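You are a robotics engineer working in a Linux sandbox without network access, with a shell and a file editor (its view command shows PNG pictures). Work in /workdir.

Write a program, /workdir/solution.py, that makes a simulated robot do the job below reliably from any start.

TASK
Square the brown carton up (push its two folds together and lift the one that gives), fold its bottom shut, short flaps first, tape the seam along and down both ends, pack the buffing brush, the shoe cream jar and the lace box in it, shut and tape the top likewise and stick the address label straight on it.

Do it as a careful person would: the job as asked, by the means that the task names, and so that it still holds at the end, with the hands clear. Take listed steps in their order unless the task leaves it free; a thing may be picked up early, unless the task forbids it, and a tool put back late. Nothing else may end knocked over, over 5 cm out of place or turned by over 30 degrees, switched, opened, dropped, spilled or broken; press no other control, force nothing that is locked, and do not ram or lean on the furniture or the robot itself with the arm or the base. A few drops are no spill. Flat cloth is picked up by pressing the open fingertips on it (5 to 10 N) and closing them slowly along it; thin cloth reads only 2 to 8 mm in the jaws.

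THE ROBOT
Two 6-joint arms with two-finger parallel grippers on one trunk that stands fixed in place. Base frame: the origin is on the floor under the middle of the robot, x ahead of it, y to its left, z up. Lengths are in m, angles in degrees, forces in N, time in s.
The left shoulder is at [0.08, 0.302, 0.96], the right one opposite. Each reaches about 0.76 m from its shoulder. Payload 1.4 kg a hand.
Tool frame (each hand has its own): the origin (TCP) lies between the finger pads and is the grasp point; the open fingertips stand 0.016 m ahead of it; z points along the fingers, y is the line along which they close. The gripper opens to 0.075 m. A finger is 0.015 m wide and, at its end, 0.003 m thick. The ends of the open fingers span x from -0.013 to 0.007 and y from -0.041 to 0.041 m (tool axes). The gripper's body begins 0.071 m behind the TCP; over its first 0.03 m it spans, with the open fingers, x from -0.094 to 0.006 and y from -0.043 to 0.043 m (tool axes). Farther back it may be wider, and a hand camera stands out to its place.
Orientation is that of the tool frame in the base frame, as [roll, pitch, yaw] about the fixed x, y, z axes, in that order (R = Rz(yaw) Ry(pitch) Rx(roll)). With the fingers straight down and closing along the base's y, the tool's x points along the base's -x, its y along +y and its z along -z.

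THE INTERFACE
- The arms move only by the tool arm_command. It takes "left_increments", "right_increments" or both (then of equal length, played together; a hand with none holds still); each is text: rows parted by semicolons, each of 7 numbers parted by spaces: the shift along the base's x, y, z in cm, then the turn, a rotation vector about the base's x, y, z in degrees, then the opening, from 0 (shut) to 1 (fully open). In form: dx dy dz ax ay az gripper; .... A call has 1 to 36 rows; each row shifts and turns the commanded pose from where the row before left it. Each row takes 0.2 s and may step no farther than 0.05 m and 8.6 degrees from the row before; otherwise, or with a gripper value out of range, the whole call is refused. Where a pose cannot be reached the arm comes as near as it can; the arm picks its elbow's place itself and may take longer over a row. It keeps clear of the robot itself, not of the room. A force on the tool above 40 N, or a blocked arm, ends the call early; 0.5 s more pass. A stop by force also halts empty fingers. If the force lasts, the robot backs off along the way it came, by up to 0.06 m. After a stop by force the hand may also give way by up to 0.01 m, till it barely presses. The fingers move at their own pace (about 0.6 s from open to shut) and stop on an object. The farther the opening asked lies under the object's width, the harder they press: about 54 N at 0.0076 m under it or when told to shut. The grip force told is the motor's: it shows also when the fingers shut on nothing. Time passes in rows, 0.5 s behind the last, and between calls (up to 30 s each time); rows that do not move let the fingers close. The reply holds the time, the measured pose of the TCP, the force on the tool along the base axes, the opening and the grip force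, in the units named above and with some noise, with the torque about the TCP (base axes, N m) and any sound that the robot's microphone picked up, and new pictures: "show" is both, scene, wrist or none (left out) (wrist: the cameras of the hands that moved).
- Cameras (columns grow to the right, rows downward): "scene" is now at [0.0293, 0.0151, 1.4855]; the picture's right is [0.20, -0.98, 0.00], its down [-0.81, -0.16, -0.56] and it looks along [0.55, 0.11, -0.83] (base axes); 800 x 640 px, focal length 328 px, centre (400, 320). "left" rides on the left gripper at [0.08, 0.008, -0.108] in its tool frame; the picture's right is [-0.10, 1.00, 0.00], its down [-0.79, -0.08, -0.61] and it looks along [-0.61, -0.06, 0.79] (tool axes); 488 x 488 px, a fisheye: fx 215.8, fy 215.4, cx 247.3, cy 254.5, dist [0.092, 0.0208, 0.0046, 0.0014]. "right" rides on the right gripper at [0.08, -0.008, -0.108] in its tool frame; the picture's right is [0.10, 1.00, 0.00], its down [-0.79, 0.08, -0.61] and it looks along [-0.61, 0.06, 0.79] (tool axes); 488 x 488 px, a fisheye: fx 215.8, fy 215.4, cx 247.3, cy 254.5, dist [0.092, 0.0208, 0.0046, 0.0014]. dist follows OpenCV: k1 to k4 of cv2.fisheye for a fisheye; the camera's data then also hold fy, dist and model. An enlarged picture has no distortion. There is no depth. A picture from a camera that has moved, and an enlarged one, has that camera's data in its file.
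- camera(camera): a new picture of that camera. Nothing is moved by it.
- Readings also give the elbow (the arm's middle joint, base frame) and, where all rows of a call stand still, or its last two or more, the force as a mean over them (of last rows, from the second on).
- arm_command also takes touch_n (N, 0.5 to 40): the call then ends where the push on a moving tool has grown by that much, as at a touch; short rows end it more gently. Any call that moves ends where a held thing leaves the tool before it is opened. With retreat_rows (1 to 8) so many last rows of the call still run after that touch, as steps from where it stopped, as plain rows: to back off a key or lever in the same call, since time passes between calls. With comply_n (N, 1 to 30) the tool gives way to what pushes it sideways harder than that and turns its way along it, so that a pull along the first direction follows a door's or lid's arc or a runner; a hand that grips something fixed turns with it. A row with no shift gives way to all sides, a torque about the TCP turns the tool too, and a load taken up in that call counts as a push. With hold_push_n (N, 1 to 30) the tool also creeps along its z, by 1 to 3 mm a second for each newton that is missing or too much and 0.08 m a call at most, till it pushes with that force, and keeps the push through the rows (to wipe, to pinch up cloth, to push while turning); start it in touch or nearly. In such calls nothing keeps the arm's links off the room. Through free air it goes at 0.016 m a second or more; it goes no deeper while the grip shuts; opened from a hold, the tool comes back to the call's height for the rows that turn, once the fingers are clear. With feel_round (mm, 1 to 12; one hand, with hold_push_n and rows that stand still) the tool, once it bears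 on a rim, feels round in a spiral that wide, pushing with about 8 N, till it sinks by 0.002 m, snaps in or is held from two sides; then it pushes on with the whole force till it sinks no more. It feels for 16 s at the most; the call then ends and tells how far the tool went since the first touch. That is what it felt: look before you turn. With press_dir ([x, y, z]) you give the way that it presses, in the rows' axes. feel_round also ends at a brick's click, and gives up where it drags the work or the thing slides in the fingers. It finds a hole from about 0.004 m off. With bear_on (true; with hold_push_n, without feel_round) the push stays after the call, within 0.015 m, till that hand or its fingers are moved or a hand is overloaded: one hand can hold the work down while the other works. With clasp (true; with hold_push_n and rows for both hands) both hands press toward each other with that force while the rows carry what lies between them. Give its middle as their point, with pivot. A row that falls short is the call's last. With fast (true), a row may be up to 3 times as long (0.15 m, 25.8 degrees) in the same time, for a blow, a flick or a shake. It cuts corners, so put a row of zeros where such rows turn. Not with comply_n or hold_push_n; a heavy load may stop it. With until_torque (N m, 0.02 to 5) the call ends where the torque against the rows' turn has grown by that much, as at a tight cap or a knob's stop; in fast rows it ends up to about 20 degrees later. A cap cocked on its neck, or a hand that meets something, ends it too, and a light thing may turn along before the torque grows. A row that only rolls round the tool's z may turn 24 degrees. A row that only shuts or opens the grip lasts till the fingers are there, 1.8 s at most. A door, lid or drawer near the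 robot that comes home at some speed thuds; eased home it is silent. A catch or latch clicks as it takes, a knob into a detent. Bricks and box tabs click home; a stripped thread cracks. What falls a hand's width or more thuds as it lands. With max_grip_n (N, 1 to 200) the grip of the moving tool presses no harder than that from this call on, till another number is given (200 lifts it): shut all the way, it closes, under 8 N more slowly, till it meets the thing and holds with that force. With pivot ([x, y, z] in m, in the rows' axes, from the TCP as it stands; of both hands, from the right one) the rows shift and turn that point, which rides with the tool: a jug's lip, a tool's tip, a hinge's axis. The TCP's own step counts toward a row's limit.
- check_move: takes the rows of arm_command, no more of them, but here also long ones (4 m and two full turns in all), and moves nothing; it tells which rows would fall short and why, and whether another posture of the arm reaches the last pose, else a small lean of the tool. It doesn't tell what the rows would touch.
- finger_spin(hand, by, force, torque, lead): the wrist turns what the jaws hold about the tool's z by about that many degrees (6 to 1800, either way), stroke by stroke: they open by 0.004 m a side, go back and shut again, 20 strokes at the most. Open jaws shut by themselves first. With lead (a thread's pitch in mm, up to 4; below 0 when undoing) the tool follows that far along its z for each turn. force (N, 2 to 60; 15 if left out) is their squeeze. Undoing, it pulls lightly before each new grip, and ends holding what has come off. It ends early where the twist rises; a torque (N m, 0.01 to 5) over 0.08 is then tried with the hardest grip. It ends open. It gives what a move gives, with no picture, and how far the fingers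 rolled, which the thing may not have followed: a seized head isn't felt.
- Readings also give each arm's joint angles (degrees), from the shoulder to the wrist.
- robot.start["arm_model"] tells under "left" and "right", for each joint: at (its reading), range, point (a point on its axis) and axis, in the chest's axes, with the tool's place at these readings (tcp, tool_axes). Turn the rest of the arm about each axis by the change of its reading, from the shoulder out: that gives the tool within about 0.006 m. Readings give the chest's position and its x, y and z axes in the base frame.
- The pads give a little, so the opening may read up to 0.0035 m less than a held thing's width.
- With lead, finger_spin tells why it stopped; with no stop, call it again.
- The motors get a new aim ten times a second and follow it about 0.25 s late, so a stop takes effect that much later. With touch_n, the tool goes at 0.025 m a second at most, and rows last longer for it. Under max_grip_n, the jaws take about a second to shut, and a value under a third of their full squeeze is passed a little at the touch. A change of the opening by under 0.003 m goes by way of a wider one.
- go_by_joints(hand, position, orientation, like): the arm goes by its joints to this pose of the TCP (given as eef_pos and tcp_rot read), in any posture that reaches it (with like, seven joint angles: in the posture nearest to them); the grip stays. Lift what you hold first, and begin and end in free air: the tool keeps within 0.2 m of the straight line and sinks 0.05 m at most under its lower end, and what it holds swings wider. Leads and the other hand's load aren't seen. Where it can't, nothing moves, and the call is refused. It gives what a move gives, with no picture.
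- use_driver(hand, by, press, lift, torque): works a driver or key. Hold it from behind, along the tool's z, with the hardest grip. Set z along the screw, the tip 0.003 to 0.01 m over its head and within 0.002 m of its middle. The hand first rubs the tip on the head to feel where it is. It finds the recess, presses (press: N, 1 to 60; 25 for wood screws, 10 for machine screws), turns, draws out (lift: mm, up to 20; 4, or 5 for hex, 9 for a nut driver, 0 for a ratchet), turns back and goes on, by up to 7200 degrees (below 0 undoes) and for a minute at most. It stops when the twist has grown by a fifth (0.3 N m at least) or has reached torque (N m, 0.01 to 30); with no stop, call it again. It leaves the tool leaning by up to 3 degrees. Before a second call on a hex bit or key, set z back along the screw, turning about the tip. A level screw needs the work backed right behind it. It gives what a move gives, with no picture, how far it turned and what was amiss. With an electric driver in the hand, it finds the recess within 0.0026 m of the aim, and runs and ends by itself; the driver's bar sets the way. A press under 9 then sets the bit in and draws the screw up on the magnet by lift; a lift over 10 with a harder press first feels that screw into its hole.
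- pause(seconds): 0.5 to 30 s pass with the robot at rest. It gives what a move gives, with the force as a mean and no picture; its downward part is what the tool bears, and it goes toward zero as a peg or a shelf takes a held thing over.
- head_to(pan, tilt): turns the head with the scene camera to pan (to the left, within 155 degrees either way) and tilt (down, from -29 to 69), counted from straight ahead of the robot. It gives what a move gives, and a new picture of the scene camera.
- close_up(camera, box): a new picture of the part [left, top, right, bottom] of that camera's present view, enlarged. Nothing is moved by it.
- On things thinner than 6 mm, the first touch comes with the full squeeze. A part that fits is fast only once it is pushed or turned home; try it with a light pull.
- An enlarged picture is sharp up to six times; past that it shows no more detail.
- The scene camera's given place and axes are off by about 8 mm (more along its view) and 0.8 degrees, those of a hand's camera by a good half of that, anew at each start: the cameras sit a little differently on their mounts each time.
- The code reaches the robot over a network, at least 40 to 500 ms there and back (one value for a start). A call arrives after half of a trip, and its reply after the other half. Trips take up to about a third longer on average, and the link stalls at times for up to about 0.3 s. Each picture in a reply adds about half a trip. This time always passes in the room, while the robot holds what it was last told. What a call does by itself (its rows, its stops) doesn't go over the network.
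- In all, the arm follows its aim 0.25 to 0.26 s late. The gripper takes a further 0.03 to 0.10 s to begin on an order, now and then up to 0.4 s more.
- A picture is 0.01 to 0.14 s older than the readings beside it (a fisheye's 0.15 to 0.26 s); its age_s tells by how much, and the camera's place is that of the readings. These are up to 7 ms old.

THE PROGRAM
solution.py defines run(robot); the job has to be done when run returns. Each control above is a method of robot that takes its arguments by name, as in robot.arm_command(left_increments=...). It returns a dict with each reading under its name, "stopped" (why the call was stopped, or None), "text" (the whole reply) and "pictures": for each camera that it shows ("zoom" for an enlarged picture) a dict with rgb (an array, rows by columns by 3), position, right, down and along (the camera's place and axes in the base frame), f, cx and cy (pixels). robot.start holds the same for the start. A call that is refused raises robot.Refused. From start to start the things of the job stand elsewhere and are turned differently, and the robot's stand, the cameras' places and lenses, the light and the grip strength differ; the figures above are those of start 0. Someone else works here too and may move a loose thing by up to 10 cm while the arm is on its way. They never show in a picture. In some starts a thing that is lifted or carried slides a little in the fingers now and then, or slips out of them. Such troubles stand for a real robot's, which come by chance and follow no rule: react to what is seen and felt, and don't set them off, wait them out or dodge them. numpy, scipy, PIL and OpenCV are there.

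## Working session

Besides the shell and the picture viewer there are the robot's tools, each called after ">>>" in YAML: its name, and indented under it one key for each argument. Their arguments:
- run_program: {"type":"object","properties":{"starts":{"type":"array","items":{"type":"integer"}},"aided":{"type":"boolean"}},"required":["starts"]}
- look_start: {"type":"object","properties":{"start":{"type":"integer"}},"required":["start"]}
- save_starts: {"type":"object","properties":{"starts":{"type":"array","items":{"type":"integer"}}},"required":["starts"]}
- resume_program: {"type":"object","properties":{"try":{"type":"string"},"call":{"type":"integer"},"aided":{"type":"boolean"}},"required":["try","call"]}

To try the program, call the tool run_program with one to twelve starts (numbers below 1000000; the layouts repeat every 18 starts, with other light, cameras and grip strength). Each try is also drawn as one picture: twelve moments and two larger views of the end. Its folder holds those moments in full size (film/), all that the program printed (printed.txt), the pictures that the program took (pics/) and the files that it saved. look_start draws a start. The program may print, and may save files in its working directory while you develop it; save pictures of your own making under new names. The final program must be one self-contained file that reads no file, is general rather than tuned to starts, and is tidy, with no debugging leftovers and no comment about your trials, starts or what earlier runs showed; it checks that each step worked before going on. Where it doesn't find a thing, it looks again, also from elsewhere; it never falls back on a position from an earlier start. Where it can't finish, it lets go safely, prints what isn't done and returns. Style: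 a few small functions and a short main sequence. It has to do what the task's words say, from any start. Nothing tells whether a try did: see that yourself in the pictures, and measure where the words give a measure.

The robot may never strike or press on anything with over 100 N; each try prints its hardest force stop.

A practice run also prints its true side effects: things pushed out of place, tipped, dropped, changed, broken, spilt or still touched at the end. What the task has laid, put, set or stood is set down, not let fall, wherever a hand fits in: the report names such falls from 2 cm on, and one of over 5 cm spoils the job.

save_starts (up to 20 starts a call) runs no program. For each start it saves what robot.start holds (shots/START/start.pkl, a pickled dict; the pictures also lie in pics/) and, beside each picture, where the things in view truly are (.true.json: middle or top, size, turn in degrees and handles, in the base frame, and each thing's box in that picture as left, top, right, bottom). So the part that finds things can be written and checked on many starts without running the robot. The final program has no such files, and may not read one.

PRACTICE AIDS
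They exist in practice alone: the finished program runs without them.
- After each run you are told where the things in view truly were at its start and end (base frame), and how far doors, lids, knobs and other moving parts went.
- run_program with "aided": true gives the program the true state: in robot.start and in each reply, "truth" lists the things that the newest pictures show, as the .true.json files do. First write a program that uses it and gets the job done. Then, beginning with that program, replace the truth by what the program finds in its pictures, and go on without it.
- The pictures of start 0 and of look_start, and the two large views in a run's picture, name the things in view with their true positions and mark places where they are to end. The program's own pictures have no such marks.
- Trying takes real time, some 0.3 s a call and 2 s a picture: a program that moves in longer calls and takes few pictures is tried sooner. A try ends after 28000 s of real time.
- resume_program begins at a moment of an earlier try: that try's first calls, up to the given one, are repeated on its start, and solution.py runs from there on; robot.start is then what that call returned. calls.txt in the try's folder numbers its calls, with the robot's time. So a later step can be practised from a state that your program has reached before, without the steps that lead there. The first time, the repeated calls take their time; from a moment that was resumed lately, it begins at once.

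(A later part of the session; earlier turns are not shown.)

```bash
cd /workdir; cat src/40_job* src/70_main*
```

```text
# ---------------------------------------------------------------- the state of the job

HOLDING_FOLD = rot(X, -28) @ DOWN       # the left tool's axes in the flat carton's


class Job:
    """The robot, and what it knows of the table and the things on it."""

    def __init__(self, robot):
        self.places, self.homes, self.held = {}, {}, {}
        self.bot = Bot(robot, self.places)
        self.blue = None
        self.front = self.right_edge = self.left_edge = None
        self.gun_stand = self.flat_spot = self.turning_spot = self.packing_spot = None
        self.carton = None          # at the height of its upper hinges, if it stands
        self.turns = 0              # how many quarter turns it has been tipped
        self.folds = [0, 0, 0, 0]
        self.fold_height = 0.0105   # where to push against the flat carton

    def sight(self, point, radius):
        return Sight(self.bot.look(point, radius), self.blue)

    def free_hands(self):
        return [hand for hand, arm in self.bot.arms.items()
                if hand not in self.held and not arm.push.any()]

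    def whole_table(self):
        """A sight of all the table, with the free hands out of the way."""
        free = self.free_hands()
        for posture in (READY, ASIDE):
            self.bot.travel(**{hand: posture for hand in free})
        sight = self.sight(vec(0.45, 0, TABLE), 0.62)
        self.bot.travel(**{hand: READY for hand in free})
        return sight

    def seen_from(self, hand, thing, around=None):
        with suppress(Failed):
            return Sight(self.bot.look_from(hand)).locate(thing, around)
        return None

    def find(self, thing, last=None):
        """Looks for a thing where it last was, then all over the table, and then from the hands."""
        place = last and self.sight(last.at(), 0.25).locate(thing, last)
        place = place or self.whole_table().locate(thing)
        for hand in self.free_hands():
            place = place or self.seen_from(hand, thing)
        require(place, f'the {thing.name} is not to be found')
        self.places[thing] = place
        return place

    def carton_parts(self, x):
        if self.turns % 2:
            parts = standing(self.carton.z, *x[3:])
        else:
            parts = lying(SHUT_END if self.turns else OPEN_END, x[3])
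        return [Place(*x[:3]).placed(part) for part in parts]

    def see_carton(self):
        """Finds the carton anew. Gives the sight, and how far it leans or its flaps are folded."""
        sprung = [[*np.minimum(self.folds[:2], SPRUNG), *self.folds[2:]]] * (max(self.folds) == 90)
        guesses = {0: ([0], [-45], [-80]), 2: ([0],)}.get(self.turns, [*sprung, self.folds])
        starts = [(*self.carton[:2], self.carton.yaw + turn, *angles)
                  for angles in guesses for turn in (0, -25, 25)]
        steps = (0.012, 0.012, 4, *(4 * (vec(*guesses[0]) < 60)))
        spread = (0.1, 0.1, 30, *((6,) * 4 if self.turns % 2 else (40,)))
        for radius in (0.2, 0.32):
            sight = self.sight(self.carton._replace(z=0.09).at(), radius)
            x = sight.fit('carton', self.carton_parts, starts, steps, spread)
            parts = self.carton_parts(x)
            if (sight.share('carton', parts) > 0.35 and sight.share('table', parts) < 0.05
                    and sight.spill('carton', parts) < 0.25
                    and self.carton.near(Place(*x[:3]), 0.15, 60)):
                self.carton = Place(*x[:3], self.carton.z)
                return sight, x[3:]
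        raise Failed('the carton does not look as it should')

    def ease(self, hand, waypoints, but=None):
        """The least room at the waypoints: for the joints in degrees, for the hand in 2 mm."""
        least, others = 30, {thing: at for thing, at in self.places.items() if thing is not but}
        for w in waypoints:
            p = w['p'] - w['R'] @ w.get('at', TCP)
            least = min(least, margin(hand, p, w['R'], self.bot.arms[hand].error[:6]))
            if least > 0:
                balls = hand_balls(hand, p, w['R'], w.get('grip', 1))
                gap = min(clearance(balls, others), *(balls[:, 2] - balls[:, 3] - TABLE + 0.015))
                least = min(least, np.logaddexp(0, 500 * gap))
        return least


def survey(job):
    """Calibrates the robot and finds all things."""
    job.places.clear()
    bot = job.bot = Bot(job.bot.robot, job.places)
    points = calibrate(bot)
    job.blue = table_blue(bot.overview)
    flat = job.sight(vec(0.45, 0, TABLE), 0.45).locate(FLAT)
    require(flat, 'the flat carton is not to be found')
    own = flat.own(points) - Z * FLAT.bulk[0][:, 2].max()
    on_flat = (abs(own) < (0.12, 0.18, 0.025)).all(1)
    if on_flat.sum() > 10:
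        rise = -np.median(own[on_flat, 2])
        correct(bot, dict(scene=np.r_[bot.overview.axes[2] * rise, 0, 0, 0],
                          **{hand: np.r_[np.zeros(14), rise] for hand in SIDE}))
    sight = job.sight(vec(0.45, 0, TABLE), 0.62)
    job.front, job.right_edge, job.left_edge = sight.table_edges()
    for thing in (FLAT, GUN, JAR, BRUSH, LACES, LABEL):
        job.find(thing, sight.locate(thing))
    plan(job)
    bot.travel(READY, READY)


def plan(job):
    """Picks the spots where the gun waits, the carton is squared up and it is turned over."""
    x = max(0.36, job.front + 0.10)
    job.gun_stand = Place(0.495, max(job.right_edge + 0.075, -0.48), -105)
    job.turning_spot = Place(x, -0.045, -3)
    job.packing_spot = Place(max(0.36, job.front + 0.06), -0.045, -3)

    def gap(flat):
        p = flat.at(-0.01, 0.21, 0.002) - flat.axes @ HOLDING_FOLD @ TIP
        edge = [(*flat.at(along, 0.185), 0) for along in np.linspace(-0.127, 0.127, 9)]
        balls = np.vstack([hand_balls('left', p, flat.axes @ HOLDING_FOLD, 0), edge])
        return min(clearance(balls, {LABEL: job.places[LABEL]}), 0.012)

    spots = product((0, 4, 8, 12), (-0.05, -0.065, -0.08, -0.095), (0.375, 0.36))
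    job.flat_spot = max((Place(max(x, ahead), max(y, job.gun_stand.y + 0.385), yaw)
                         for yaw, y, ahead in spots), key=gap)


# ---------------------------------------------------------------- picking and placing

# The tool's place and axes in the thing's axes, its width there, its weight and the squeeze.
Grasp = namedtuple('Grasp', 'hand p R width weight squeeze')
HOVER = 0.095


def holding(grasp, place, up=0, grip=None):
    return to(place.placed(grasp.p) + Z * up, place.axes @ grasp.R, grip, at=TCP)


def opened(grasp, room=0.026):
    return min((grasp.width + room) / OPENING, 1)


def easiest(job, thing, grasps, *places):
    """The grasp that leaves most room at these places, and how much."""
    rated = [(job.ease(g.hand, [holding(g, place, up, opened(g)) for place in places
                                for up in (0, HOVER)], but=thing), g) for g in grasps]
    return max(rated, key=lambda pair: min(pair[0], 12))[::-1]


def look_down(job, hand, thing):
    """Where the camera of a hovering hand sees a thing, if that is still under it."""
    job.bot.settle(hand)
    job.bot.pause(0.5)
    place = job.seen_from(hand, thing, job.places[thing])
    return place if place and norm(place.at() - job.places[thing].at()) < 0.035 else None


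def hover(job, thing, grasps, goals):
    """Brings an open hand over a thing that may be moved meanwhile. Gives grasp and place."""
    bot, confirmed = job.bot, False
    for _ in range(5):
        expected = job.places[thing]
        grasp, ease = easiest(job, thing, grasps, expected, *goals)
        require(ease > 0.1, f'the {thing.name} is out of reach')
        bot.travel(**{grasp.hand: holding(grasp, expected, HOVER, opened(grasp))})
        bot.move(grasp.hand, holding(grasp, expected, 0.06))
        place = look_down(job, grasp.hand, thing) or (confirmed and expected)
        if place:
            place = place._replace(yaw=expected.yaw + wrap(place.yaw - expected.yaw, thing.period))
            job.places[thing] = place
            if place.near(expected, 0.015, 10):
                return grasp, place
        bot.move(grasp.hand, holding(grasp, expected, HOVER))
        confirmed = not place and norm(job.find(thing).at() - expected.at()) < 0.015
    raise Failed(f'the {thing.name} does not stay where it is')


def take(job, thing, grasp, place):
    """Closes the hovering hand on a thing and lifts it."""
    bot, hand, arm = job.bot, grasp.hand, job.bot.arms[grasp.hand]
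    bot.move(hand, holding(grasp, place, 0.045), holding(grasp, place), speed=0.08)
    bot.settle(hand)
    require(norm(arm.lag()) < 0.012, f'the hand cannot reach down to the {thing.name}')
    bot.move(hand, to(grip=0), max_grip_n=grasp.squeeze)
    bot.pause(0.6)
    require(abs(arm.gap - grasp.width) < 0.006, f'the {thing.name} is not between the fingers')
    job.homes.setdefault(thing, place)
    job.held[hand] = thing, grasp
    arm.load = grasp.weight, grasp.R.T @ (vec(0.02 * (thing is GUN), 0, 0.025) - grasp.p)
    bot.move(hand, holding(grasp, place, HOVER), speed=0.1)
    check_hold(job, hand)


def pick(job, thing, grasps, *goals):
    """Takes a thing up from the table, by a grasp that also suits the places where it is to go."""
    for _ in range(4):
        grasp, place = hover(job, thing, grasps, goals)
        try:
            take(job, thing, grasp, place)
            return grasp
        except Failed as failure:
            print(f'Trouble: {failure}.')
            job.held.pop(grasp.hand, None)
            job.bot.arms[grasp.hand].load = None
            job.bot.arms[grasp.hand].rest()
            job.bot.move(grasp.hand, to(grip=opened(grasp)), max_grip_n=200)
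            job.bot.move(grasp.hand, holding(grasp, place, HOVER))
            if 'reach' in str(failure):
                grasps = [other for other in grasps if other is not grasp] or grasps
    raise Failed(f'the {thing.name} cannot be picked up')


def check_hold(job, hand):
    thing, grasp = job.held[hand]
    require(job.bot.arms[hand].gap > grasp.width / 2, f'the {thing.name} has slipped out')


def lost(job, hand):
    """The thing that has slipped out of the hand, if one has. It is taken to lie under the hand."""
    arm = job.bot.arms[hand]
    if hand in job.held:
        job.bot.pause(1)
        if arm.gap < job.held[hand][1].width / 2:
            thing, arm.load = job.held.pop(hand)[0], None
            job.places[thing] = Place(*arm.true_p[:2], job.places[thing].yaw)
            return thing
    return None


def release(job, hand, room):
    grasp = job.held.pop(hand)[1]
    job.bot.arms[hand].load = None
    job.bot.move(hand, to(grip=opened(grasp, room), push=FREE))
    job.bot.move(hand, to(), max_grip_n=200)


def put(job, hand, place):
    """Sets the held thing down on the table."""
    bot, (thing, grasp) = job.bot, job.held[hand]
    bot.move(hand, holding(grasp, place, HOVER), holding(grasp, place, 0.02))
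    bot.settle(hand)
    check_hold(job, hand)
    bot.arms[hand].load = None
    bot.move(hand, holding(grasp, place, -0.002), speed=0.04, max_grip_n=20)
    job.places[thing] = place
    release(job, hand, 0.026)
    bot.move(hand, holding(grasp, place, HOVER), speed=0.12)


def shift(job, thing, grasps, goal):
    put(job, pick(job, thing, grasps, goal).hand, goal)


def gun_grasp(way, tilt):
    """On the gun's handle, with the hand's camera towards the roll (1) or away from it (-1)."""
    return Grasp('right', vec(-0.047, -0.018, 0.027), frame(vec(sin(tilt), 0, -cos(tilt)), X * way),
                 0.022, 3.5, 200)


CARRYING, TAPING = [gun_grasp(-1, tilt) for tilt in (15, 30, 40)], gun_grasp(1, 10)


def slanted(hand, pitch, roll=0):
    """Tool axes that point down and close across the carton, leaning away from its walls."""
    return rot(Y, -roll) @ rot(X, -SIDE[hand] * pitch) @ frame(-Z, Y * SIDE[hand])


# Where the hand lets go in the carton, how it leans, and where and how wide it holds the thing.
Berth = namedtuple('Berth', 'hand x y pitch roll along height width')
BERTHS = {BRUSH: Berth('left', 0.043, 0, 0, 22, 0, 0.021, 0.042),
          JAR: Berth('right', -0.012, 0.022, 12, 0, 0, 0.024, 0.05),
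          LACES: Berth('left', -0.012, -0.035, 20, 0, 0.023, 0.021, 0.045)}


def grasps_of(thing, any_way=False):
    """The grasps that suit packing a thing, or all that will do for moving it."""
    b = BERTHS[thing]
    turns, alongs = (range(0, 360, 20), [0]) if thing is JAR else ((90, 270), (0, 0.03, -0.03))
    styles = product((0, 20, -20, 40, -40), alongs) if any_way else [(b.pitch, b.along)]
    return [Grasp(b.hand, rot(Z, turn) @ vec(0, along, b.height + 0.004 * (abs(pitch) > 30)),
                  rot(Z, turn) @ slanted(b.hand, pitch), b.width, 0.7, 20)
            for pitch, along in styles for turn in turns]


def room_for(job, thing, spots):
    """How far a thing at each spot is from the work, the table's edges and the other things."""
    gun, stand = job.places[GUN], job.gun_stand
    holds = (CARRYING[0], stand), (TAPING, stand), (easiest(job, GUN, CARRYING, gun)[0], gun)
    poses = [('right', at.placed(grasp.p), at.axes @ grasp.R) for grasp, at in holds]
    balls = np.vstack([hand_balls(*pose, opened(TAPING)) for pose in poses if margin(*pose) > 0])

    def room(spot):
        outline = spot.placed(thing.bulk[0])
        x, y = outline[:, :2].T
        gaps = [abs(y) - 0.29, distance(outline, stand, GUN.bulk), clearance(balls, {thing: spot})]
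        if spot != job.places[thing]:
            gaps += [x - job.front, y - job.right_edge, job.left_edge - y]
            gaps += [distance(outline, at, other.bulk) for other, at in job.places.items()
                     if other is not thing]
        return min(map(np.min, gaps)) - 0.01

    return [room(spot) for spot in spots]


def handy(job, thing):
    return easiest(job, thing, grasps_of(thing), job.places[thing])[1] > 2


def set_aside(job, thing):
    """Moves a thing to the nearest spot that is out of the way and suits packing it."""
    here, grasps = job.places[thing], grasps_of(thing, any_way=True)
    eases = [easiest(job, thing, [grasp], here)[1] for grasp in grasps]
    best = [grasp for grasp, ease in zip(grasps, eases) if ease >= min(max(eases), 6)]
    turns = (0,) if thing is JAR else (-60, -30, 0, 30, 60, 90)
    spots = [Place(x, y * SIDE[BERTHS[thing].hand], here.yaw + turn) for x, y, turn in product(
        np.arange(0.25, 0.6, 0.015), np.arange(0.33, 0.64, 0.015), turns)]
    rooms = room_for(job, thing, spots)
    order = np.minimum(rooms, 0.025) - [0.05 * norm(spot.at() - here.at()) for spot in spots]
    for i in np.argsort(-order):
        if rooms[i] > -0.008 and all(easiest(job, thing, some, spots[i])[1] > 6
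                                     for some in (grasps_of(thing), best)):
            return shift(job, thing, grasps, spots[i])
    raise Failed(f'there is no free spot for the {thing.name}')


def make_room(job, thing):
    if room_for(job, thing, [job.places[thing]])[0] < 0 or not handy(job, thing):
        set_aside(job, thing)


def move_gun(job, goal):
    shift(job, GUN, CARRYING, goal)
    job.bot.travel(right=READY)
    require(job.find(GUN, goal).near(goal, 0.025, 12), 'the tape gun is not where it was put')


def in_carton(job, hand, x, y, z, pitch, roll, grip=None, at=TCP):
    carton = job.carton._replace(z=z)
    return to(carton.at(x, y), carton.axes @ slanted(hand, pitch, roll), grip, at=at)


def lower(job, thing):
    """Brings the held thing down to its berth, or to beside it if something is in the way."""
    bot, b = job.bot, BERTHS[thing]
    floor = 0.0077 + b.height + 0.004 * (b.roll > 0)
    for x in b.x - vec(0, 0.008, 0.016):
        bot.move(b.hand, in_carton(job, b.hand, x, b.y, floor + 0.04, b.pitch, b.roll), speed=0.08)
        bot.settle(b.hand)
        bot.move(b.hand, in_carton(job, b.hand, x, b.y, floor - 0.003, b.pitch, b.roll), speed=0.04)
        short = -bot.arms[b.hand].lag()[2]
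        if short < 0.015:
            break
    require(short < 0.035, f'the {thing.name} does not get down to the floor')


def push_brush_back(job):
    """Makes room for the other things by pushing the brush against the far wall."""
    way = (0.01, 0.07), (0, 0.055), (0, 0.026), (0.033, 0.026), (0.02, 0.03), (0.02, 0.07)
    job.bot.go(to(job.bot.left.p + Z * 0.04), speed=0.1)
    job.bot.go([in_carton(job, 'left', x, -0.015, z, 9, 10, 0, TIP) for x, z in way], speed=0.06)


def pack(job, thing):
    """Lays a thing on the floor of the upright carton."""
    bot, b = job.bot, BERTHS[thing]
    hand, arm = b.hand, bot.arms[b.hand]
    if thing not in job.places:
        return
    if not handy(job, thing):
        set_aside(job, thing)
    pick(job, thing, grasps_of(thing))
    job.see_carton()
    way = [in_carton(job, hand, -0.01, 0, 0.225, b.pitch + 18, 22),
           in_carton(job, hand, 0.4 * b.x, 0.5 * b.y, 0.16, b.pitch + 6, 10 + 0.3 * b.roll),
           in_carton(job, hand, 0.8 * b.x, b.y, 0.11, b.pitch, 0.7 * b.roll)]
    beside = to(vec(0.36, 0.24 * SIDE[hand], 0.97), way[0]['R'])
    bot.travel(**{hand: beside})
    bot.move(hand, way[0])
    try:
        bot.settle(hand)
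        check_hold(job, hand)
        bot.move(hand, *way[1:], speed=0.08)
        lower(job, thing)
        del job.places[thing]
        release(job, hand, 0.008)
        if thing is BRUSH:
            push_brush_back(job)
    finally:
        if lost(job, hand):
            del job.places[thing]
        above = [waypoint for waypoint in way if waypoint['p'][2] > arm.true_p[2]]
        bot.move(hand, to(arm.p + Z * 0.02), *above[::-1], beside, speed=0.1)
    bot.travel(**{hand: READY})


# ---------------------------------------------------------------- the whole job

def park_gun(job):
    move_gun(job, job.gun_stand)


def straighten(job, least_y=-1):
    """Slides the taped carton back before the robot, in two goes if it has been pushed far off."""
    job.see_carton()
    if job.carton.x > TAPING_SPOT.x + 0.025:
        slide(job, TAPING_SPOT)
    slide(job, job.turning_spot._replace(y=max(job.turning_spot.y, least_y)))


def put_gun_back(job):
    straighten(job, job.homes[GUN].y + 0.24)
    move_gun(job, job.homes[GUN])


def shutting(end):
    """The steps that fold and tape one end of the carton."""
    return [*((f'fold the {hand} short flap of the {end}', step, hand)
              for step in (crease_short_flap, set_short_flap) for hand in SIDE),
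            (f'fold the long flaps of the {end}', bring_to_taping),
            (f'tape the {end}', seal)]


STEPS = [('look over the table', survey),
         ('make room on the right', make_room, JAR),
         ('lay the tape gun ready', park_gun),
         *(('make room on the left', make_room, thing) for thing in (BRUSH, LACES)),
         ('square the carton up', square_up),
         ('stand it bottom up', tip_over, 1),
         *shutting('bottom'),
         ('turn it straight', straighten),
         ('lay it on its side', tip_over, 2),
         ('stand it upright', tip_over, 3),
         *((f'pack the {thing.name}', pack, thing) for thing in (BRUSH, JAR, LACES)),
         *shutting('top'),
         ('stick the label on', label),
         ('put the tape gun back', put_gun_back)]


def back_off(job, hand):
    """Takes the push off a hand, frees it of what it pinches or has lost, and draws it back."""
    bot, arm = job.bot, job.bot.arms[hand]
    arm.use(TCP)
    arm.rest()
    lost(job, hand)
    if hand not in job.held:
        bot.move(hand, to(grip=max(arm.grip, 0.4)), max_grip_n=200)
    bot.move(hand, to(np.minimum(arm.p - arm.R[:, 2] * 0.04 + Z * 0.02, 1)), speed=0.08)
    if hand not in job.held:
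        arm.reset()


def set_back(job, hand):
    if hand in job.held:
        thing, grasp = job.held[hand]
        job.bot.travel(**{hand: holding(grasp, job.places[thing], HOVER)})
        put(job, hand, job.places[thing])


def retire(job, hand):
    job.bot.travel(**{hand: READY})
    job.bot.arms[hand].reset()


def let_go(job):
    """Brings the hands clear and empty from wherever a step has broken off."""
    for move, hand in product((back_off, set_back, retire), ('right', 'left')):
        with suppress(Failed, job.bot.robot.Refused):
            move(job, hand)


@contextmanager
def tolerance(job):
    """Ends what is being done at a failure, with the hands let go."""
    try:
        yield
    except (Failed, job.bot.robot.Refused) as failure:
        print(f'Trouble: {failure}.')
        let_go(job)


def carry_out(job, step, *details):
    """Tries a step a few times. Tells whether it worked."""
    for _ in range(4):
        with tolerance(job):
            step(job, *details)
            return True
    return False


def run(robot):
    job = Job(robot)
    for number, (_, *step) in enumerate(STEPS):
        if not carry_out(job, *step):
            print('Not done:', '; '.join(dict.fromkeys(name for name, *_ in STEPS[number:])))
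            return
    print('The carton is packed, taped and labelled.')
```

```bash
cd /workdir; for s in 115 116 117; do echo == $s; cat runs/098_start$s/printed.txt | cut -c1-200 | head -50; ls runs/098_start$s; ls runs/098_start$s/pics | wc -l; done
```

```text
== 115
Trouble: the carton does not look as it should.
Trouble: the carton does not look as it should.
Trouble: the carton does not look as it should.
Trouble: the carton does not look as it should.
Not done: stand it bottom up; fold the left short flap of the bottom; fold the right short flap of the bottom; fold the long flaps of the bottom; tape the bottom; turn it straight; lay it on its side;
calls.txt
film
film.png
pics
printed.txt
solution.py
132
== 116
Trouble: a pose was out of reach.
Trouble: the shoe cream jar is not to be found.
Trouble: the shoe cream jar is not to be found.
Trouble: the shoe cream jar is not to be found.
Not done: pack the shoe cream jar; pack the lace box; fold the left short flap of the top; fold the right short flap of the top; fold the long flaps of the top; tape the top; stick the label on; put t
calls.txt
film
film.png
pics
printed.txt
solution.py
190
== 117
Trouble: the carton has not turned.
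Trouble: stopped in row 5 (left hand): the arm was blocked (hand on something outside); the commanded pose is now the measured one.
Trouble: the left arm cannot reach so far.
Trouble: the left arm cannot reach so far.
Trouble: the left arm cannot reach so far.
Not done: pack the buffing brush; pack the shoe cream jar; pack the lace box; fold the left short flap of the top; fold the right short flap of the top; fold the long flaps of the top; tape the top; s
calls.txt
film
film.png
pics
printed.txt
solution.py
176
```

View /workdir/runs/098_start115/film.png

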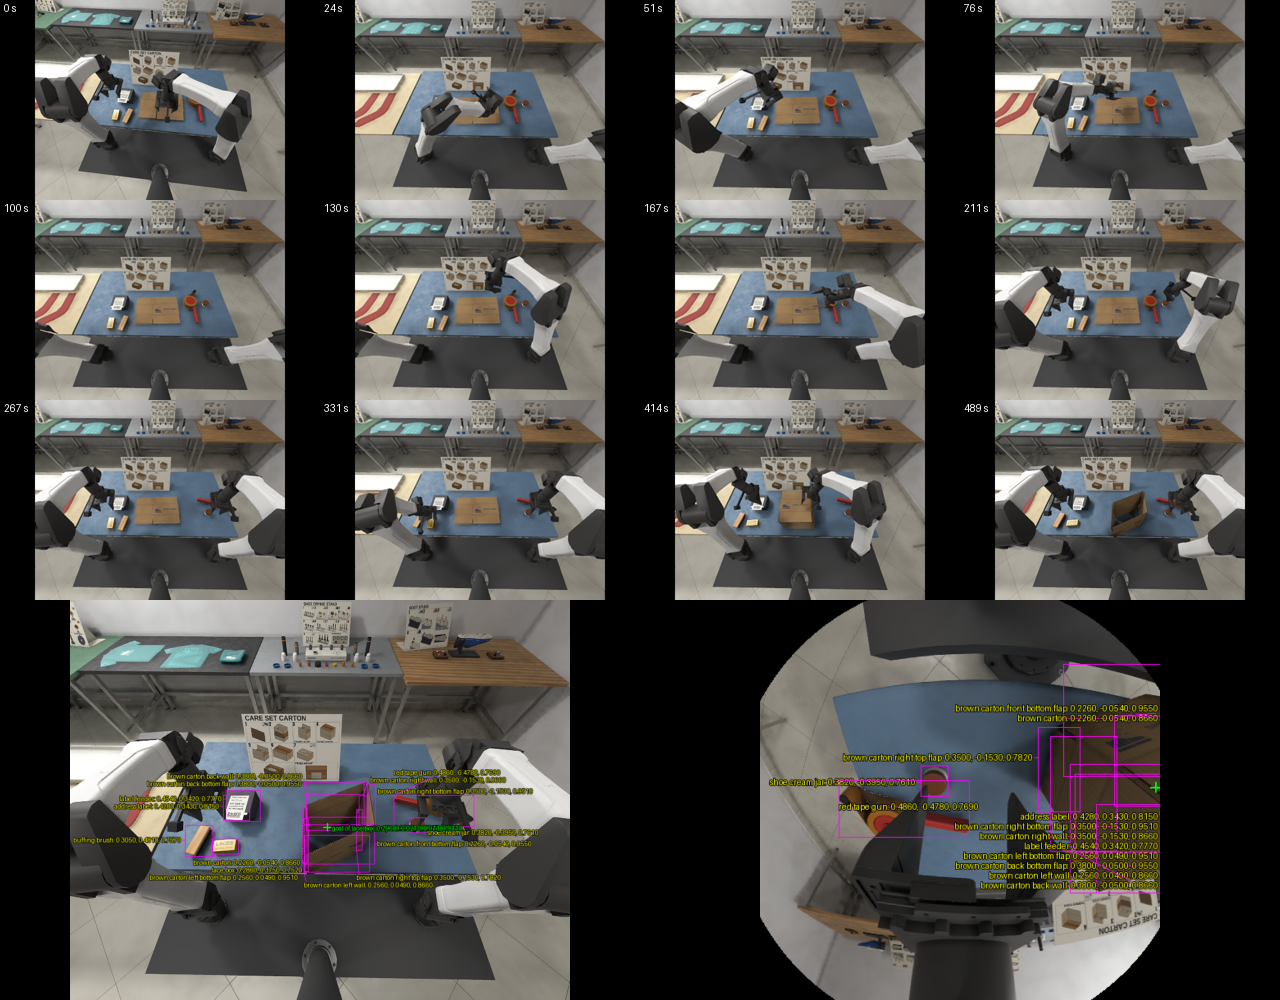

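```bash
cd /workdir; ls runs/098_start115/pics | grep png | tail -30; tail -50 runs/098_start115/calls.txt | cut -c1-220
```

```text
126_zoom.png
127_zoom.png
128_zoom.png
129_zoom.png
130_zoom.png
131_zoom.png
132_zoom.png
139_right.png
156_right.png
170_zoom.png
174_zoom.png
181_left.png
185_zoom.png
192_left.png
208_left.png
223_zoom.png
224_zoom.png
232_zoom.png
233_zoom.png
255_zoom.png
256_zoom.png
266_zoom.png
267_zoom.png
268_zoom.png
275_zoom.png
276_zoom.png
284_zoom.png
285_zoom.png
292_zoom.png
293_zoom.png
209 400.5 s arm_command
210 404.2 s arm_command
211 411.1 s pause
212 414.5 s arm_command
213 416.4 s arm_command
214 418.0 s arm_command
215 420.3 s arm_command
216 420.7 s close_up
217 422.0 s close_up
218 427.8 s arm_command
219 429.1 s arm_command
220 430.3 s arm_command
221 432.8 s arm_command
222 437.8 s arm_command
223 439.9 s arm_command
224 442.9 s arm_command
225 447.6 s arm_command
226 448.0 s close_up
227 448.8 s close_up
228 450.0 s close_up
229 451.8 s arm_command
230 453.2 s arm_command
231 454.3 s arm_command
232 455.9 s arm_command
233 457.2 s arm_command
234 458.6 s arm_command
235 459.0 s close_up
236 460.2 s close_up
237 462.1 s arm_command
238 463.4 s arm_command
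239 464.5 s arm_command
240 465.8 s arm_command
241 467.1 s arm_command
242 468.5 s arm_command
243 468.9 s close_up
244 470.1 s close_up
245 471.9 s arm_command
246 473.2 s arm_command
247 474.4 s arm_command
248 475.7 s arm_command
249 477.0 s arm_command
250 478.4 s arm_command
251 478.8 s close_up
252 480.1 s close_up
253 481.9 s arm_command
254 483.2 s arm_command
255 484.4 s arm_command
256 485.7 s arm_command
257 487.1 s arm_command
258 488.4 s arm_command
```

```bash
cd /workdir; cat dev/mont.py | head -30; python3 dev/mont.py 098_start115 'zoom' 4 380 223 270
```

```text
import sys,glob,re
from PIL import Image,ImageDraw
# mont.py RUN pattern cols width [from] [to]; scene pictures are cropped to the work area
run=sorted(glob.glob('/workdir/runs/%s*'%sys.argv[1]))[-1] if sys.argv[1]!='-' else sorted(glob.glob('/workdir/runs/*'),key=lambda s:int(s.split('/')[-1].split('_')[0]))[-1]
fs=sorted((f for f in glob.glob(run+'/pics/*.png') if re.search(sys.argv[2],f.split('/')[-1])),key=lambda f:int(f.split('/')[-1].split('_')[0]))
cols=int(sys.argv[3]);w=int(sys.argv[4])
a=int(sys.argv[5]) if len(sys.argv)>5 else 0; b=int(sys.argv[6]) if len(sys.argv)>6 else None
fs=fs[a:b]
ims=[Image.open(f).convert('RGB') for f in fs]; ims=[i.crop((200,130,600,450)) if 'scene' in f else i for i,f in zip(ims,fs)]
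ims=[i.resize((w,i.height*w//i.width),Image.LANCZOS) for i in ims]
h=max(i.height for i in ims)
M=Image.new('RGB',(cols*w,h*((len(ims)+cols-1)//cols)))
for i,(im,f) in enumerate(zip(ims,fs)):
    ImageDraw.Draw(im).text((3,3),f.split('/')[-1][:-4],fill=(255,255,0)); M.paste(im,((i%cols)*w,(i//cols)*h))
M.save('/workdir/v/m.png'); print(run,len(fs),M.size)Traceback (most recent call last):
  File "/workdir/dev/mont.py", line 11, in <module>
    h=max(i.height for i in ims)
ValueError: max() iterable argument is empty
```

View /workdir/v/m.png

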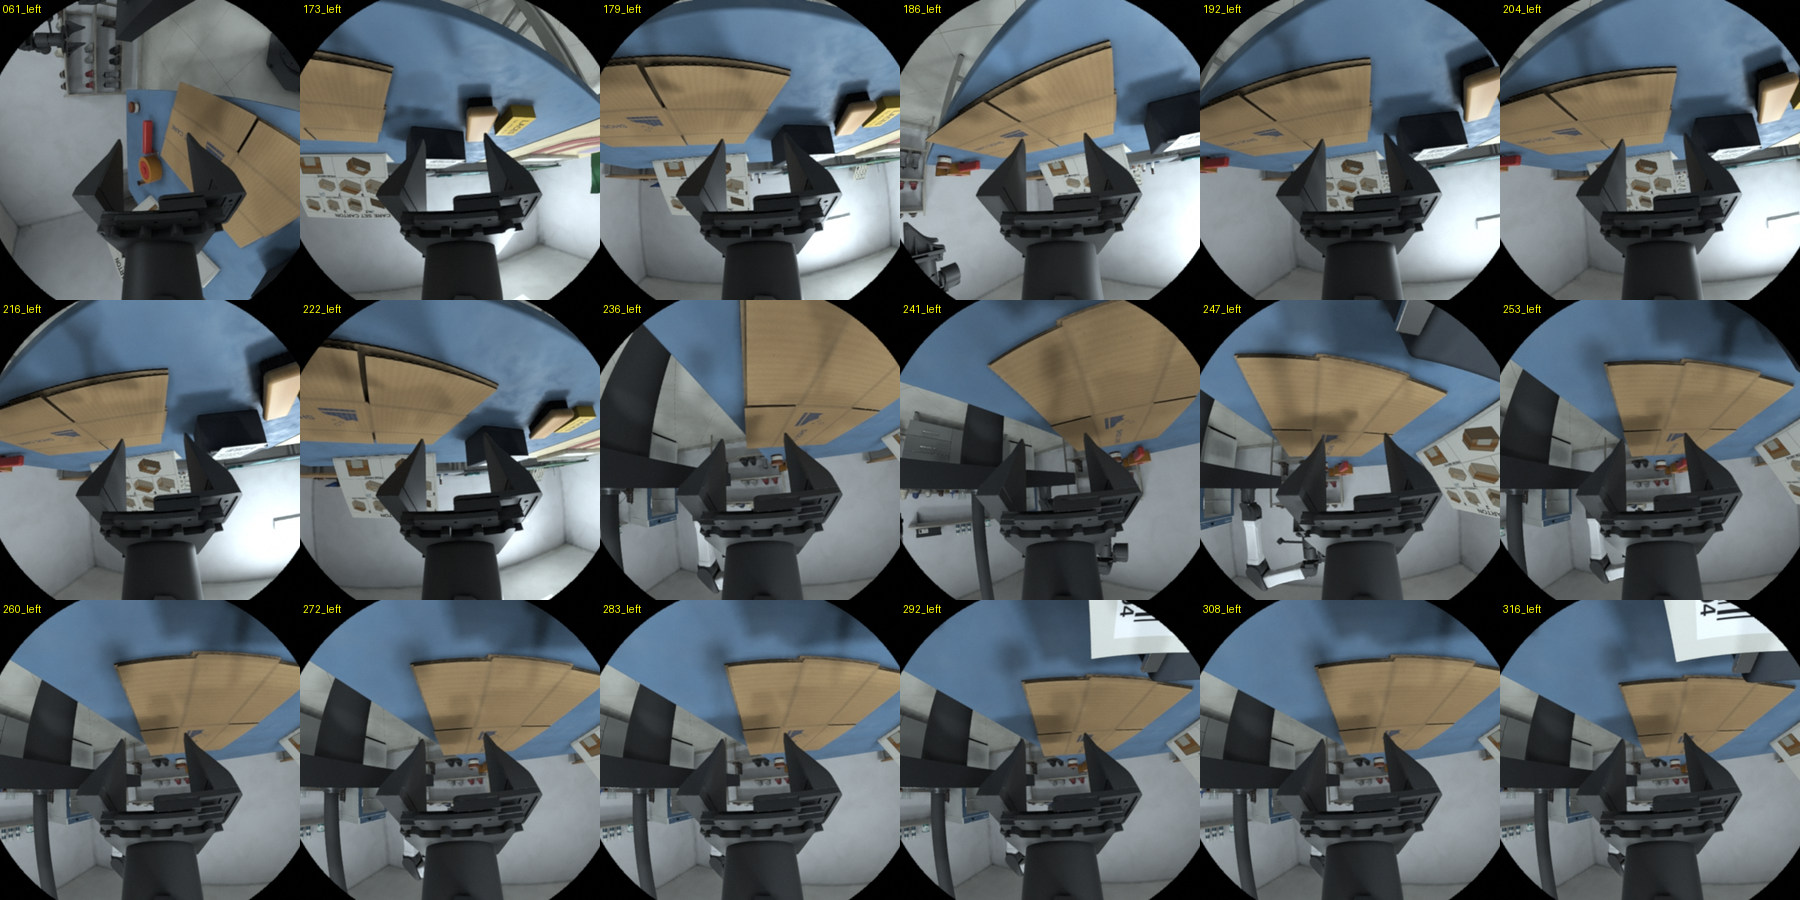

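```bash
cd /workdir; python3 dev/mont.py 098_start115 '^(233|255|256|266|267|268)_zoom' 3 480; cat dev/off.py | head -80
```

```text
/workdir/runs/098_start115 6 (1440, 768)
import os,glob,pickle,json,sys,time; os.chdir('/workdir')
for f in sorted(glob.glob('src/*.py')): exec(compile(open(f).read(),f,'exec'))
np.set_printoptions(precision=4,suppress=True,linewidth=200)
def save(im,f='v/a.png'): cv2.imwrite(f,np.ascontiguousarray(im[...,::-1]))
def sheet(ims,cols,w=None,f='v/a.png'):
    if w: ims=[cv2.resize(i,(w,int(i.shape[0]*w/i.shape[1])),interpolation=cv2.INTER_AREA) for i in ims]
    h=max(i.shape[0] for i in ims); w=max(i.shape[1] for i in ims); ims=[np.pad(i,((0,h-i.shape[0]),(0,w-i.shape[1]),(0,0))) for i in ims]; ims+=[ims[0]*0]*(-len(ims)%cols)
    save(np.vstack([np.hstack(ims[i:i+cols]) for i in range(0,len(ims),cols)]),f)
def survey_of(d):
    S=pickle.load(open(d+'/survey.pkl','rb')); return [View(*v) for v in S['views']],S['truth']
def true_flat(T):
    w=T['back wall']; a=-vec(*w['axis'][:2],0); l=np.cross(Z,a); return vec(*w['pivot'][:2],TABLE)+l*0.185,bearing(a)
RUNS=sorted(glob.glob('runs/070_*'),key=lambda s:int(s.split('start')[1]))
LAY=pickle.load(open('dev/layouts.pkl','rb'))
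def layout(d): return LAY[int(d.split('start')[1])%18]
def start_truth(d):
    T=dict(survey_of(d)[1]); T.update({k:t for k,t in layout(d).items() if isinstance(t,dict)})
    n=int(d.split('start')[1])%18
    T.setdefault('red tape gun',dict(centre=[0.548,-0.384,0.769],yaw=12) if n==6 else dict(centre=[0.439,-0.327,0.769],yaw=10)); return T
def pic(f):
    j=json.load(open(f[:-4]+'.json')); j=j.get('camera',j) if isinstance(j.get('camera'),dict) else j
    j['rgb']=cv2.imread(f)[...,::-1].copy(); return j
def fake_job(n):
    L=LAY[n]; job=Job.__new__(Job); job.held={}; job.homes={}; job.carton=None; job.turns=0; job.fold_height=0.01; job.folds=[0]*4
    def P(k,turn=0,period=180):
        t=L[k]; return Place(*t['centre'][:2],wrap(t['yaw']+turn,period))
    job.places={JAR:P('shoe cream jar',0,10),BRUSH:P('buffing brush'),LACES:P('lace box'),FLAT:Place(*L['flat'][0],L['flat'][1])}
    job.places[GUN]=P('red tape gun',0,360) if 'red tape gun' in L else Place(0.548,-0.384,12)
    if 'label feeder' in L: f=P('label feeder',90); job.places[LABEL]=Place(*f.at(-0.026)[:2],f.yaw)
    else:
        d=[d for d in RUNS if int(d.split('start')[1])==n]; t=d and survey_of(d[0])[1].get('address label'); job.places[LABEL]=Place(*t['centre'][:2],wrap(t['yaw']+90,180)) if t else Place(0.63,0.27,0)
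    job.front,_,job.right_edge,job.left_edge=L['table']
    if n==12: job.front,job.right_edge,job.left_edge=0.19,-0.6,0.6
    if job.left_edge<0.5: job.left_edge=0.55
    plan(job); return job
def num(f): return int(f.split('/')[-1].split('_')[0])
def pics(run,kind): return sorted(glob.glob('runs/%s/pics/*_%s.png'%(run,kind)),key=num)
def state(run): return pickle.load(open(sorted(glob.glob('runs/%s/state*.pkl'%run))[-1],'rb'))
def scene_sight(run,f):
    st=state(run); return Sight(View(pic(f)).mounted(st['mounts']['scene']),st['job']['blue'])
def draw(S,parts,col=(0,255,0),im=None):
    im=S.view.rgb.copy() if im is None else im
    for p in parts: cv2.polylines(im,[cv2.convexHull(np.int32(S.view.project(p)))],True,col,1)
    return im
def job_at(run,i):
    def rich(x): return Place(*x[1:]) if isinstance(x,tuple) and len(x)==5 and isinstance(x[0],str) else {k:rich(v) for k,v in x.items()} if isinstance(x,dict) else x
    st=rich(pickle.load(open('runs/%s/state%02d.pkl'%(run,i),'rb'))); job=Job.__new__(Job); vars(job).update(st['job']); job.held={}
    job.places={t:st['places'][t.name] for t in(FLAT,GUN,JAR,BRUSH,LACES,LABEL) if t.name in st['places']}; job.homes={}; job.st=st; return job
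Thing.__repr__=lambda t:t.name
from types import SimpleNamespace as NS
def _with_bot(f):
    def g(*a):
        job=f(*a); job.bot=NS(arms={h:NS(error=job.st['arms'][h]['error'] if hasattr(job,'st') else np.zeros(9)) for h in SIDE}); return job
    return g
job_at=_with_bot(job_at); _fake=fake_job; fake_job=_with_bot(fake_job)
import re
def calls_of(run): return open('runs/%s/calls.txt'%run).read().split('\n')
def zoom_at(run,call): return pics(run,'zoom')[sum(1 for c in calls_of(run)[:call] if 'close_up' in c)-1]
def wrist_sight(run,call):
    C=calls_of(run); st=state(run); L=open('runs/%s/log.txt'%run).read()
    fs=[f for f in sorted(glob.glob('runs/%s/pics/*.png'%run),key=num)[3:] if 'zoom' not in f]
    f=fs[sum(1 for c in C[:call] if c.endswith(('camera','head_to')))-1]; hand=f[:-4].split('_')[-1]; s=SIDE[hand]
    v=View(pic(f)); e=st['arms'][hand]['error']
    Rm=np.column_stack([unit(vec(-0.10*s,1,0)),unit(vec(-0.79,-0.08*s,-0.61)),unit(vec(-0.61,-0.06*s,0.79))]); R=v.axes@np.linalg.inv(Rm); R=frame(R[:,2],R[:,0]); p=v.position-R@vec(0.08,0.008*s,-0.108)
    q=joints_for(hand,p,R); p2,R2=tool_pose(hand,q+e[:6]); return Sight(v.carried((p,R),(p2+e[6:],R2)).mounted(st['mounts'][hand]))
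THINGS={t.name:t for t in (FLAT,GUN,JAR,BRUSH,LACES,LABEL)}
```

View /workdir/v/m.png

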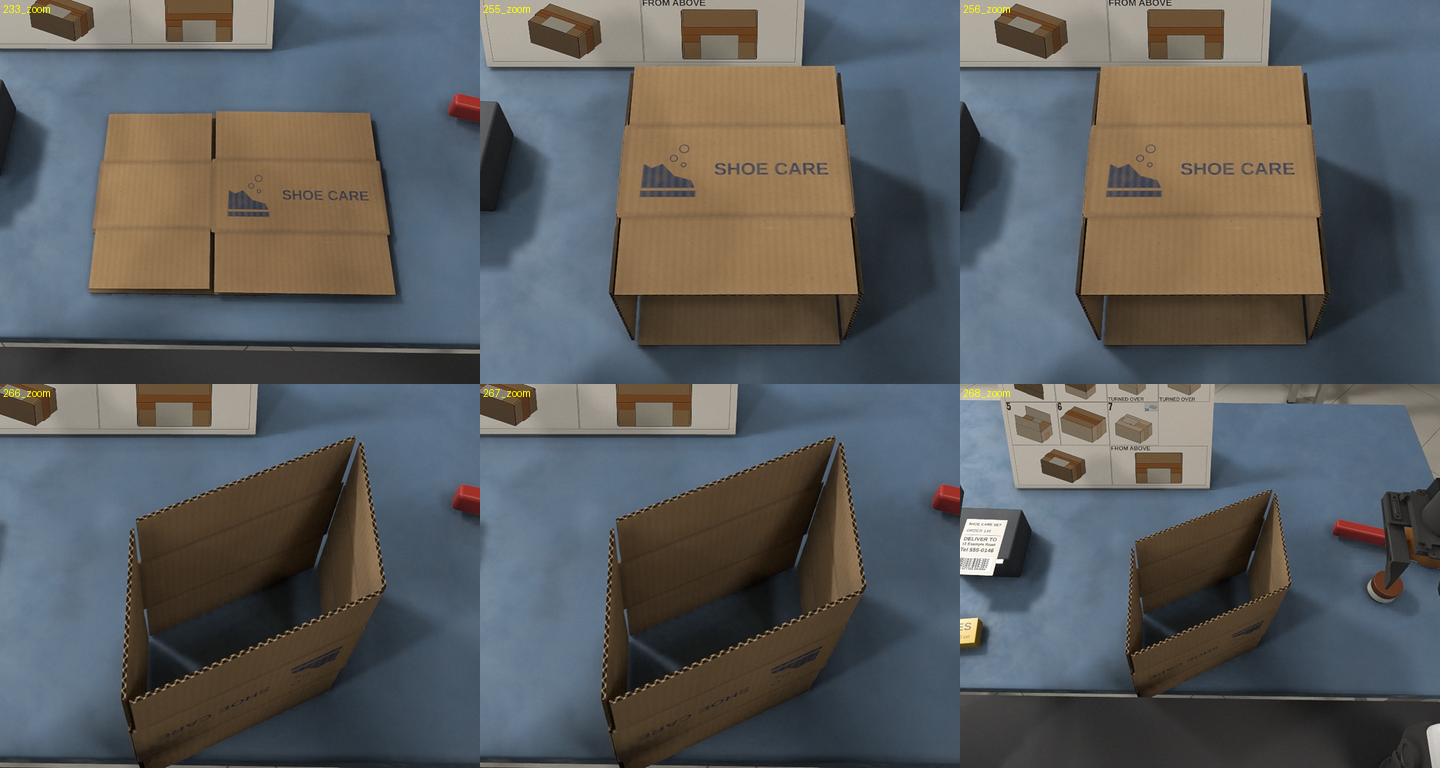

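View /workdir/runs/098_start116/film.png

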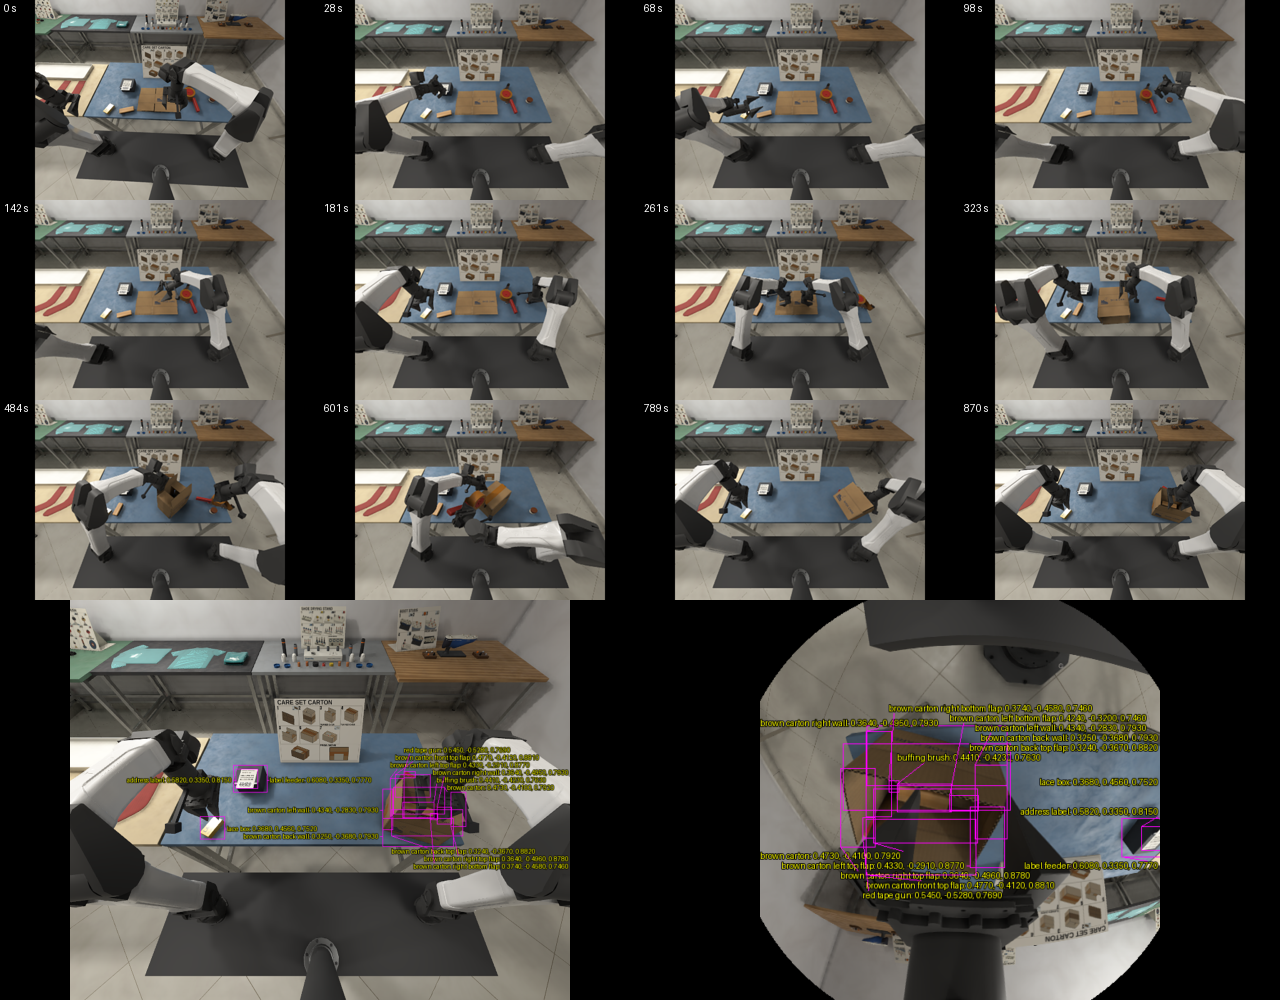

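```bash
cd /workdir; ls runs/098_start116/pics | grep png | tail -22 | tr '\n' ' '; tail -90 runs/098_start116/calls.txt | cut -c1-220 | head -60 | tr '\n' ';'; echo; ls runs/098_start117/pics | grep png | tail -16 | tr '\n' ' ';  tail -110 runs/098_start117/calls.txt | cut -c1-220 | tr '\n' ';'
```

```text
426_zoom.png 433_zoom.png 434_zoom.png 444_zoom.png 445_zoom.png 446_zoom.png 456_zoom.png 457_zoom.png 462_left.png 468_zoom.png 487_right.png 493_zoom.png 515_right.png 519_zoom.png 521_left.png 533_right.png 537_zoom.png 540_left.png 557_right.png 561_zoom.png 563_left.png 564_right.png 432 737.2 s arm_command;433 741.4 s arm_command;434 747.5 s arm_command;435 751.5 s arm_command;436 753.4 s arm_command;437 754.2 s arm_command;438 755.0 s arm_command;439 756.1 s pause;440 756.3 s camera;441 757.8 s arm_command;442 758.6 s arm_command;443 761.2 s arm_command;444 762.5 s pause;445 764.1 s arm_command;446 764.2 s close_up;447 769.2 s arm_command;448 771.2 s arm_command;449 772.0 s arm_command;450 774.5 s arm_command;451 775.8 s arm_command;452 776.6 s arm_command;453 778.2 s pause;454 779.6 s arm_command;455 781.3 s pause;456 782.7 s arm_command;457 783.7 s arm_command;458 784.8 s arm_command;459 788.8 s arm_command;460 790.1 s arm_command;461 791.2 s arm_command;462 793.2 s arm_command;463 794.2 s arm_command;464 796.3 s arm_command;465 797.1 s arm_command;466 798.2 s pause;467 798.3 s camera;468 799.3 s arm_command;469 800.3 s arm_command;470 803.9 s arm_command;471 804.0 s close_up;472 807.8 s arm_command;473 808.0 s camera;474 809.7 s pause;475 811.1 s arm_command;476 811.9 s arm_command;477 813.0 s arm_command;478 814.2 s arm_command;479 815.8 s arm_command;480 818.3 s arm_command;481 819.3 s arm_command;482 821.4 s arm_command;483 822.2 s arm_command;484 823.3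 s pause;485 823.4 s camera;486 824.4 s arm_command;487 825.4 s arm_command;488 829.0 s arm_command;489 829.2 s close_up;490 832.9 s arm_command;491 833.0 s camera;
423_zoom.png 424_zoom.png 432_zoom.png 441_zoom.png 442_zoom.png 443_zoom.png 453_zoom.png 454_zoom.png 459_left.png 465_zoom.png 492_left.png 498_zoom.png 521_left.png 527_zoom.png 550_left.png 556_zoom.png 416 689.6 s arm_command;417 692.7 s arm_command;418 693.9 s pause;419 696.0 s arm_command;420 696.1 s close_up;421 700.9 s arm_command;422 702.9 s arm_command;423 703.6 s arm_command;424 706.0 s arm_command;425 708.0 s arm_command;426 709.3 s arm_command;427 710.9 s pause;428 715.9 s arm_command;429 716.6 s arm_command;430 717.6 s arm_command;431 719.2 s pause;432 720.3 s arm_command;433 723.9 s arm_command;434 725.1 s arm_command;435 725.8 s arm_command;436 727.0 s arm_command;437 728.0 s arm_command;438 728.8 s arm_command;439 730.3 s arm_command;440 731.3 s arm_command;441 733.3 s arm_command;442 735.2 s arm_command;443 736.0 s arm_command;444 736.8 s arm_command;445 737.8 s pause;446 737.9 s camera;447 739.4 s arm_command;448 740.1 s arm_command;449 743.2 s arm_command;450 744.4 s pause;451 745.9 s arm_command;452 746.0 s close_up;453 750.4 s arm_command;454 752.6 s arm_command;455 753.4 s arm_command;456 754.9 s pause;457 755.9 s arm_command;458 756.9 s arm_command;459 758.4 s pause;460 759.6 s arm_command;461 763.2 s arm_command;462 764.3 s arm_command;463 765.1 s arm_command;464 766.2 s arm_command;465 767.2 s arm_command;466 768.0 s arm_command;467 769.5 s arm_command;468 770.5 s arm_command;469 772.5 s arm_command;470 774.4 s arm_command;471 775.2 s arm_command;472 776.1 s arm_command;473 777.1 s pause;474 777.2 s camera;475 778.7 s arm_command;476 779.4 s arm_command;477 782.7 s arm_command;478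 783.9 s pause;479 785.9 s arm_command;480 786.0 s close_up;481 790.2 s arm_command;482 792.3 s arm_command;483 793.1 s arm_command;484 794.7 s pause;485 795.4 s arm_command;486 796.4 s arm_command;487 798.0 s pause;488 799.1 s arm_command;489 802.7 s arm_command;490 803.9 s arm_command;491 804.6 s arm_command;492 805.8 s arm_command;493 807.2 s arm_command;494 808.0 s arm_command;495 809.5 s arm_command;496 810.5 s arm_command;497 812.5 s arm_command;498 814.4 s arm_command;499 815.2 s arm_command;500 816.0 s arm_command;501 817.0 s pause;502 817.1 s camera;503 818.6 s arm_command;504 819.3 s arm_command;505 822.5 s arm_command;506 823.7 s pause;507 825.7 s arm_command;508 825.8 s close_up;509 830.1 s arm_command;510 832.3 s arm_command;511 833.1 s arm_command;512 834.6 s pause;513 835.4 s arm_command;514 836.4 s arm_command;515 837.9 s pause;516 839.1 s arm_command;517 842.7 s arm_command;518 843.8 s arm_command;519 844.6 s arm_command;520 845.8 s arm_command;521 847.2 s arm_command;522 847.9 s arm_command;523 849.5 s arm_command;524 850.5 s arm_command;525 852.4 s arm_command;
```

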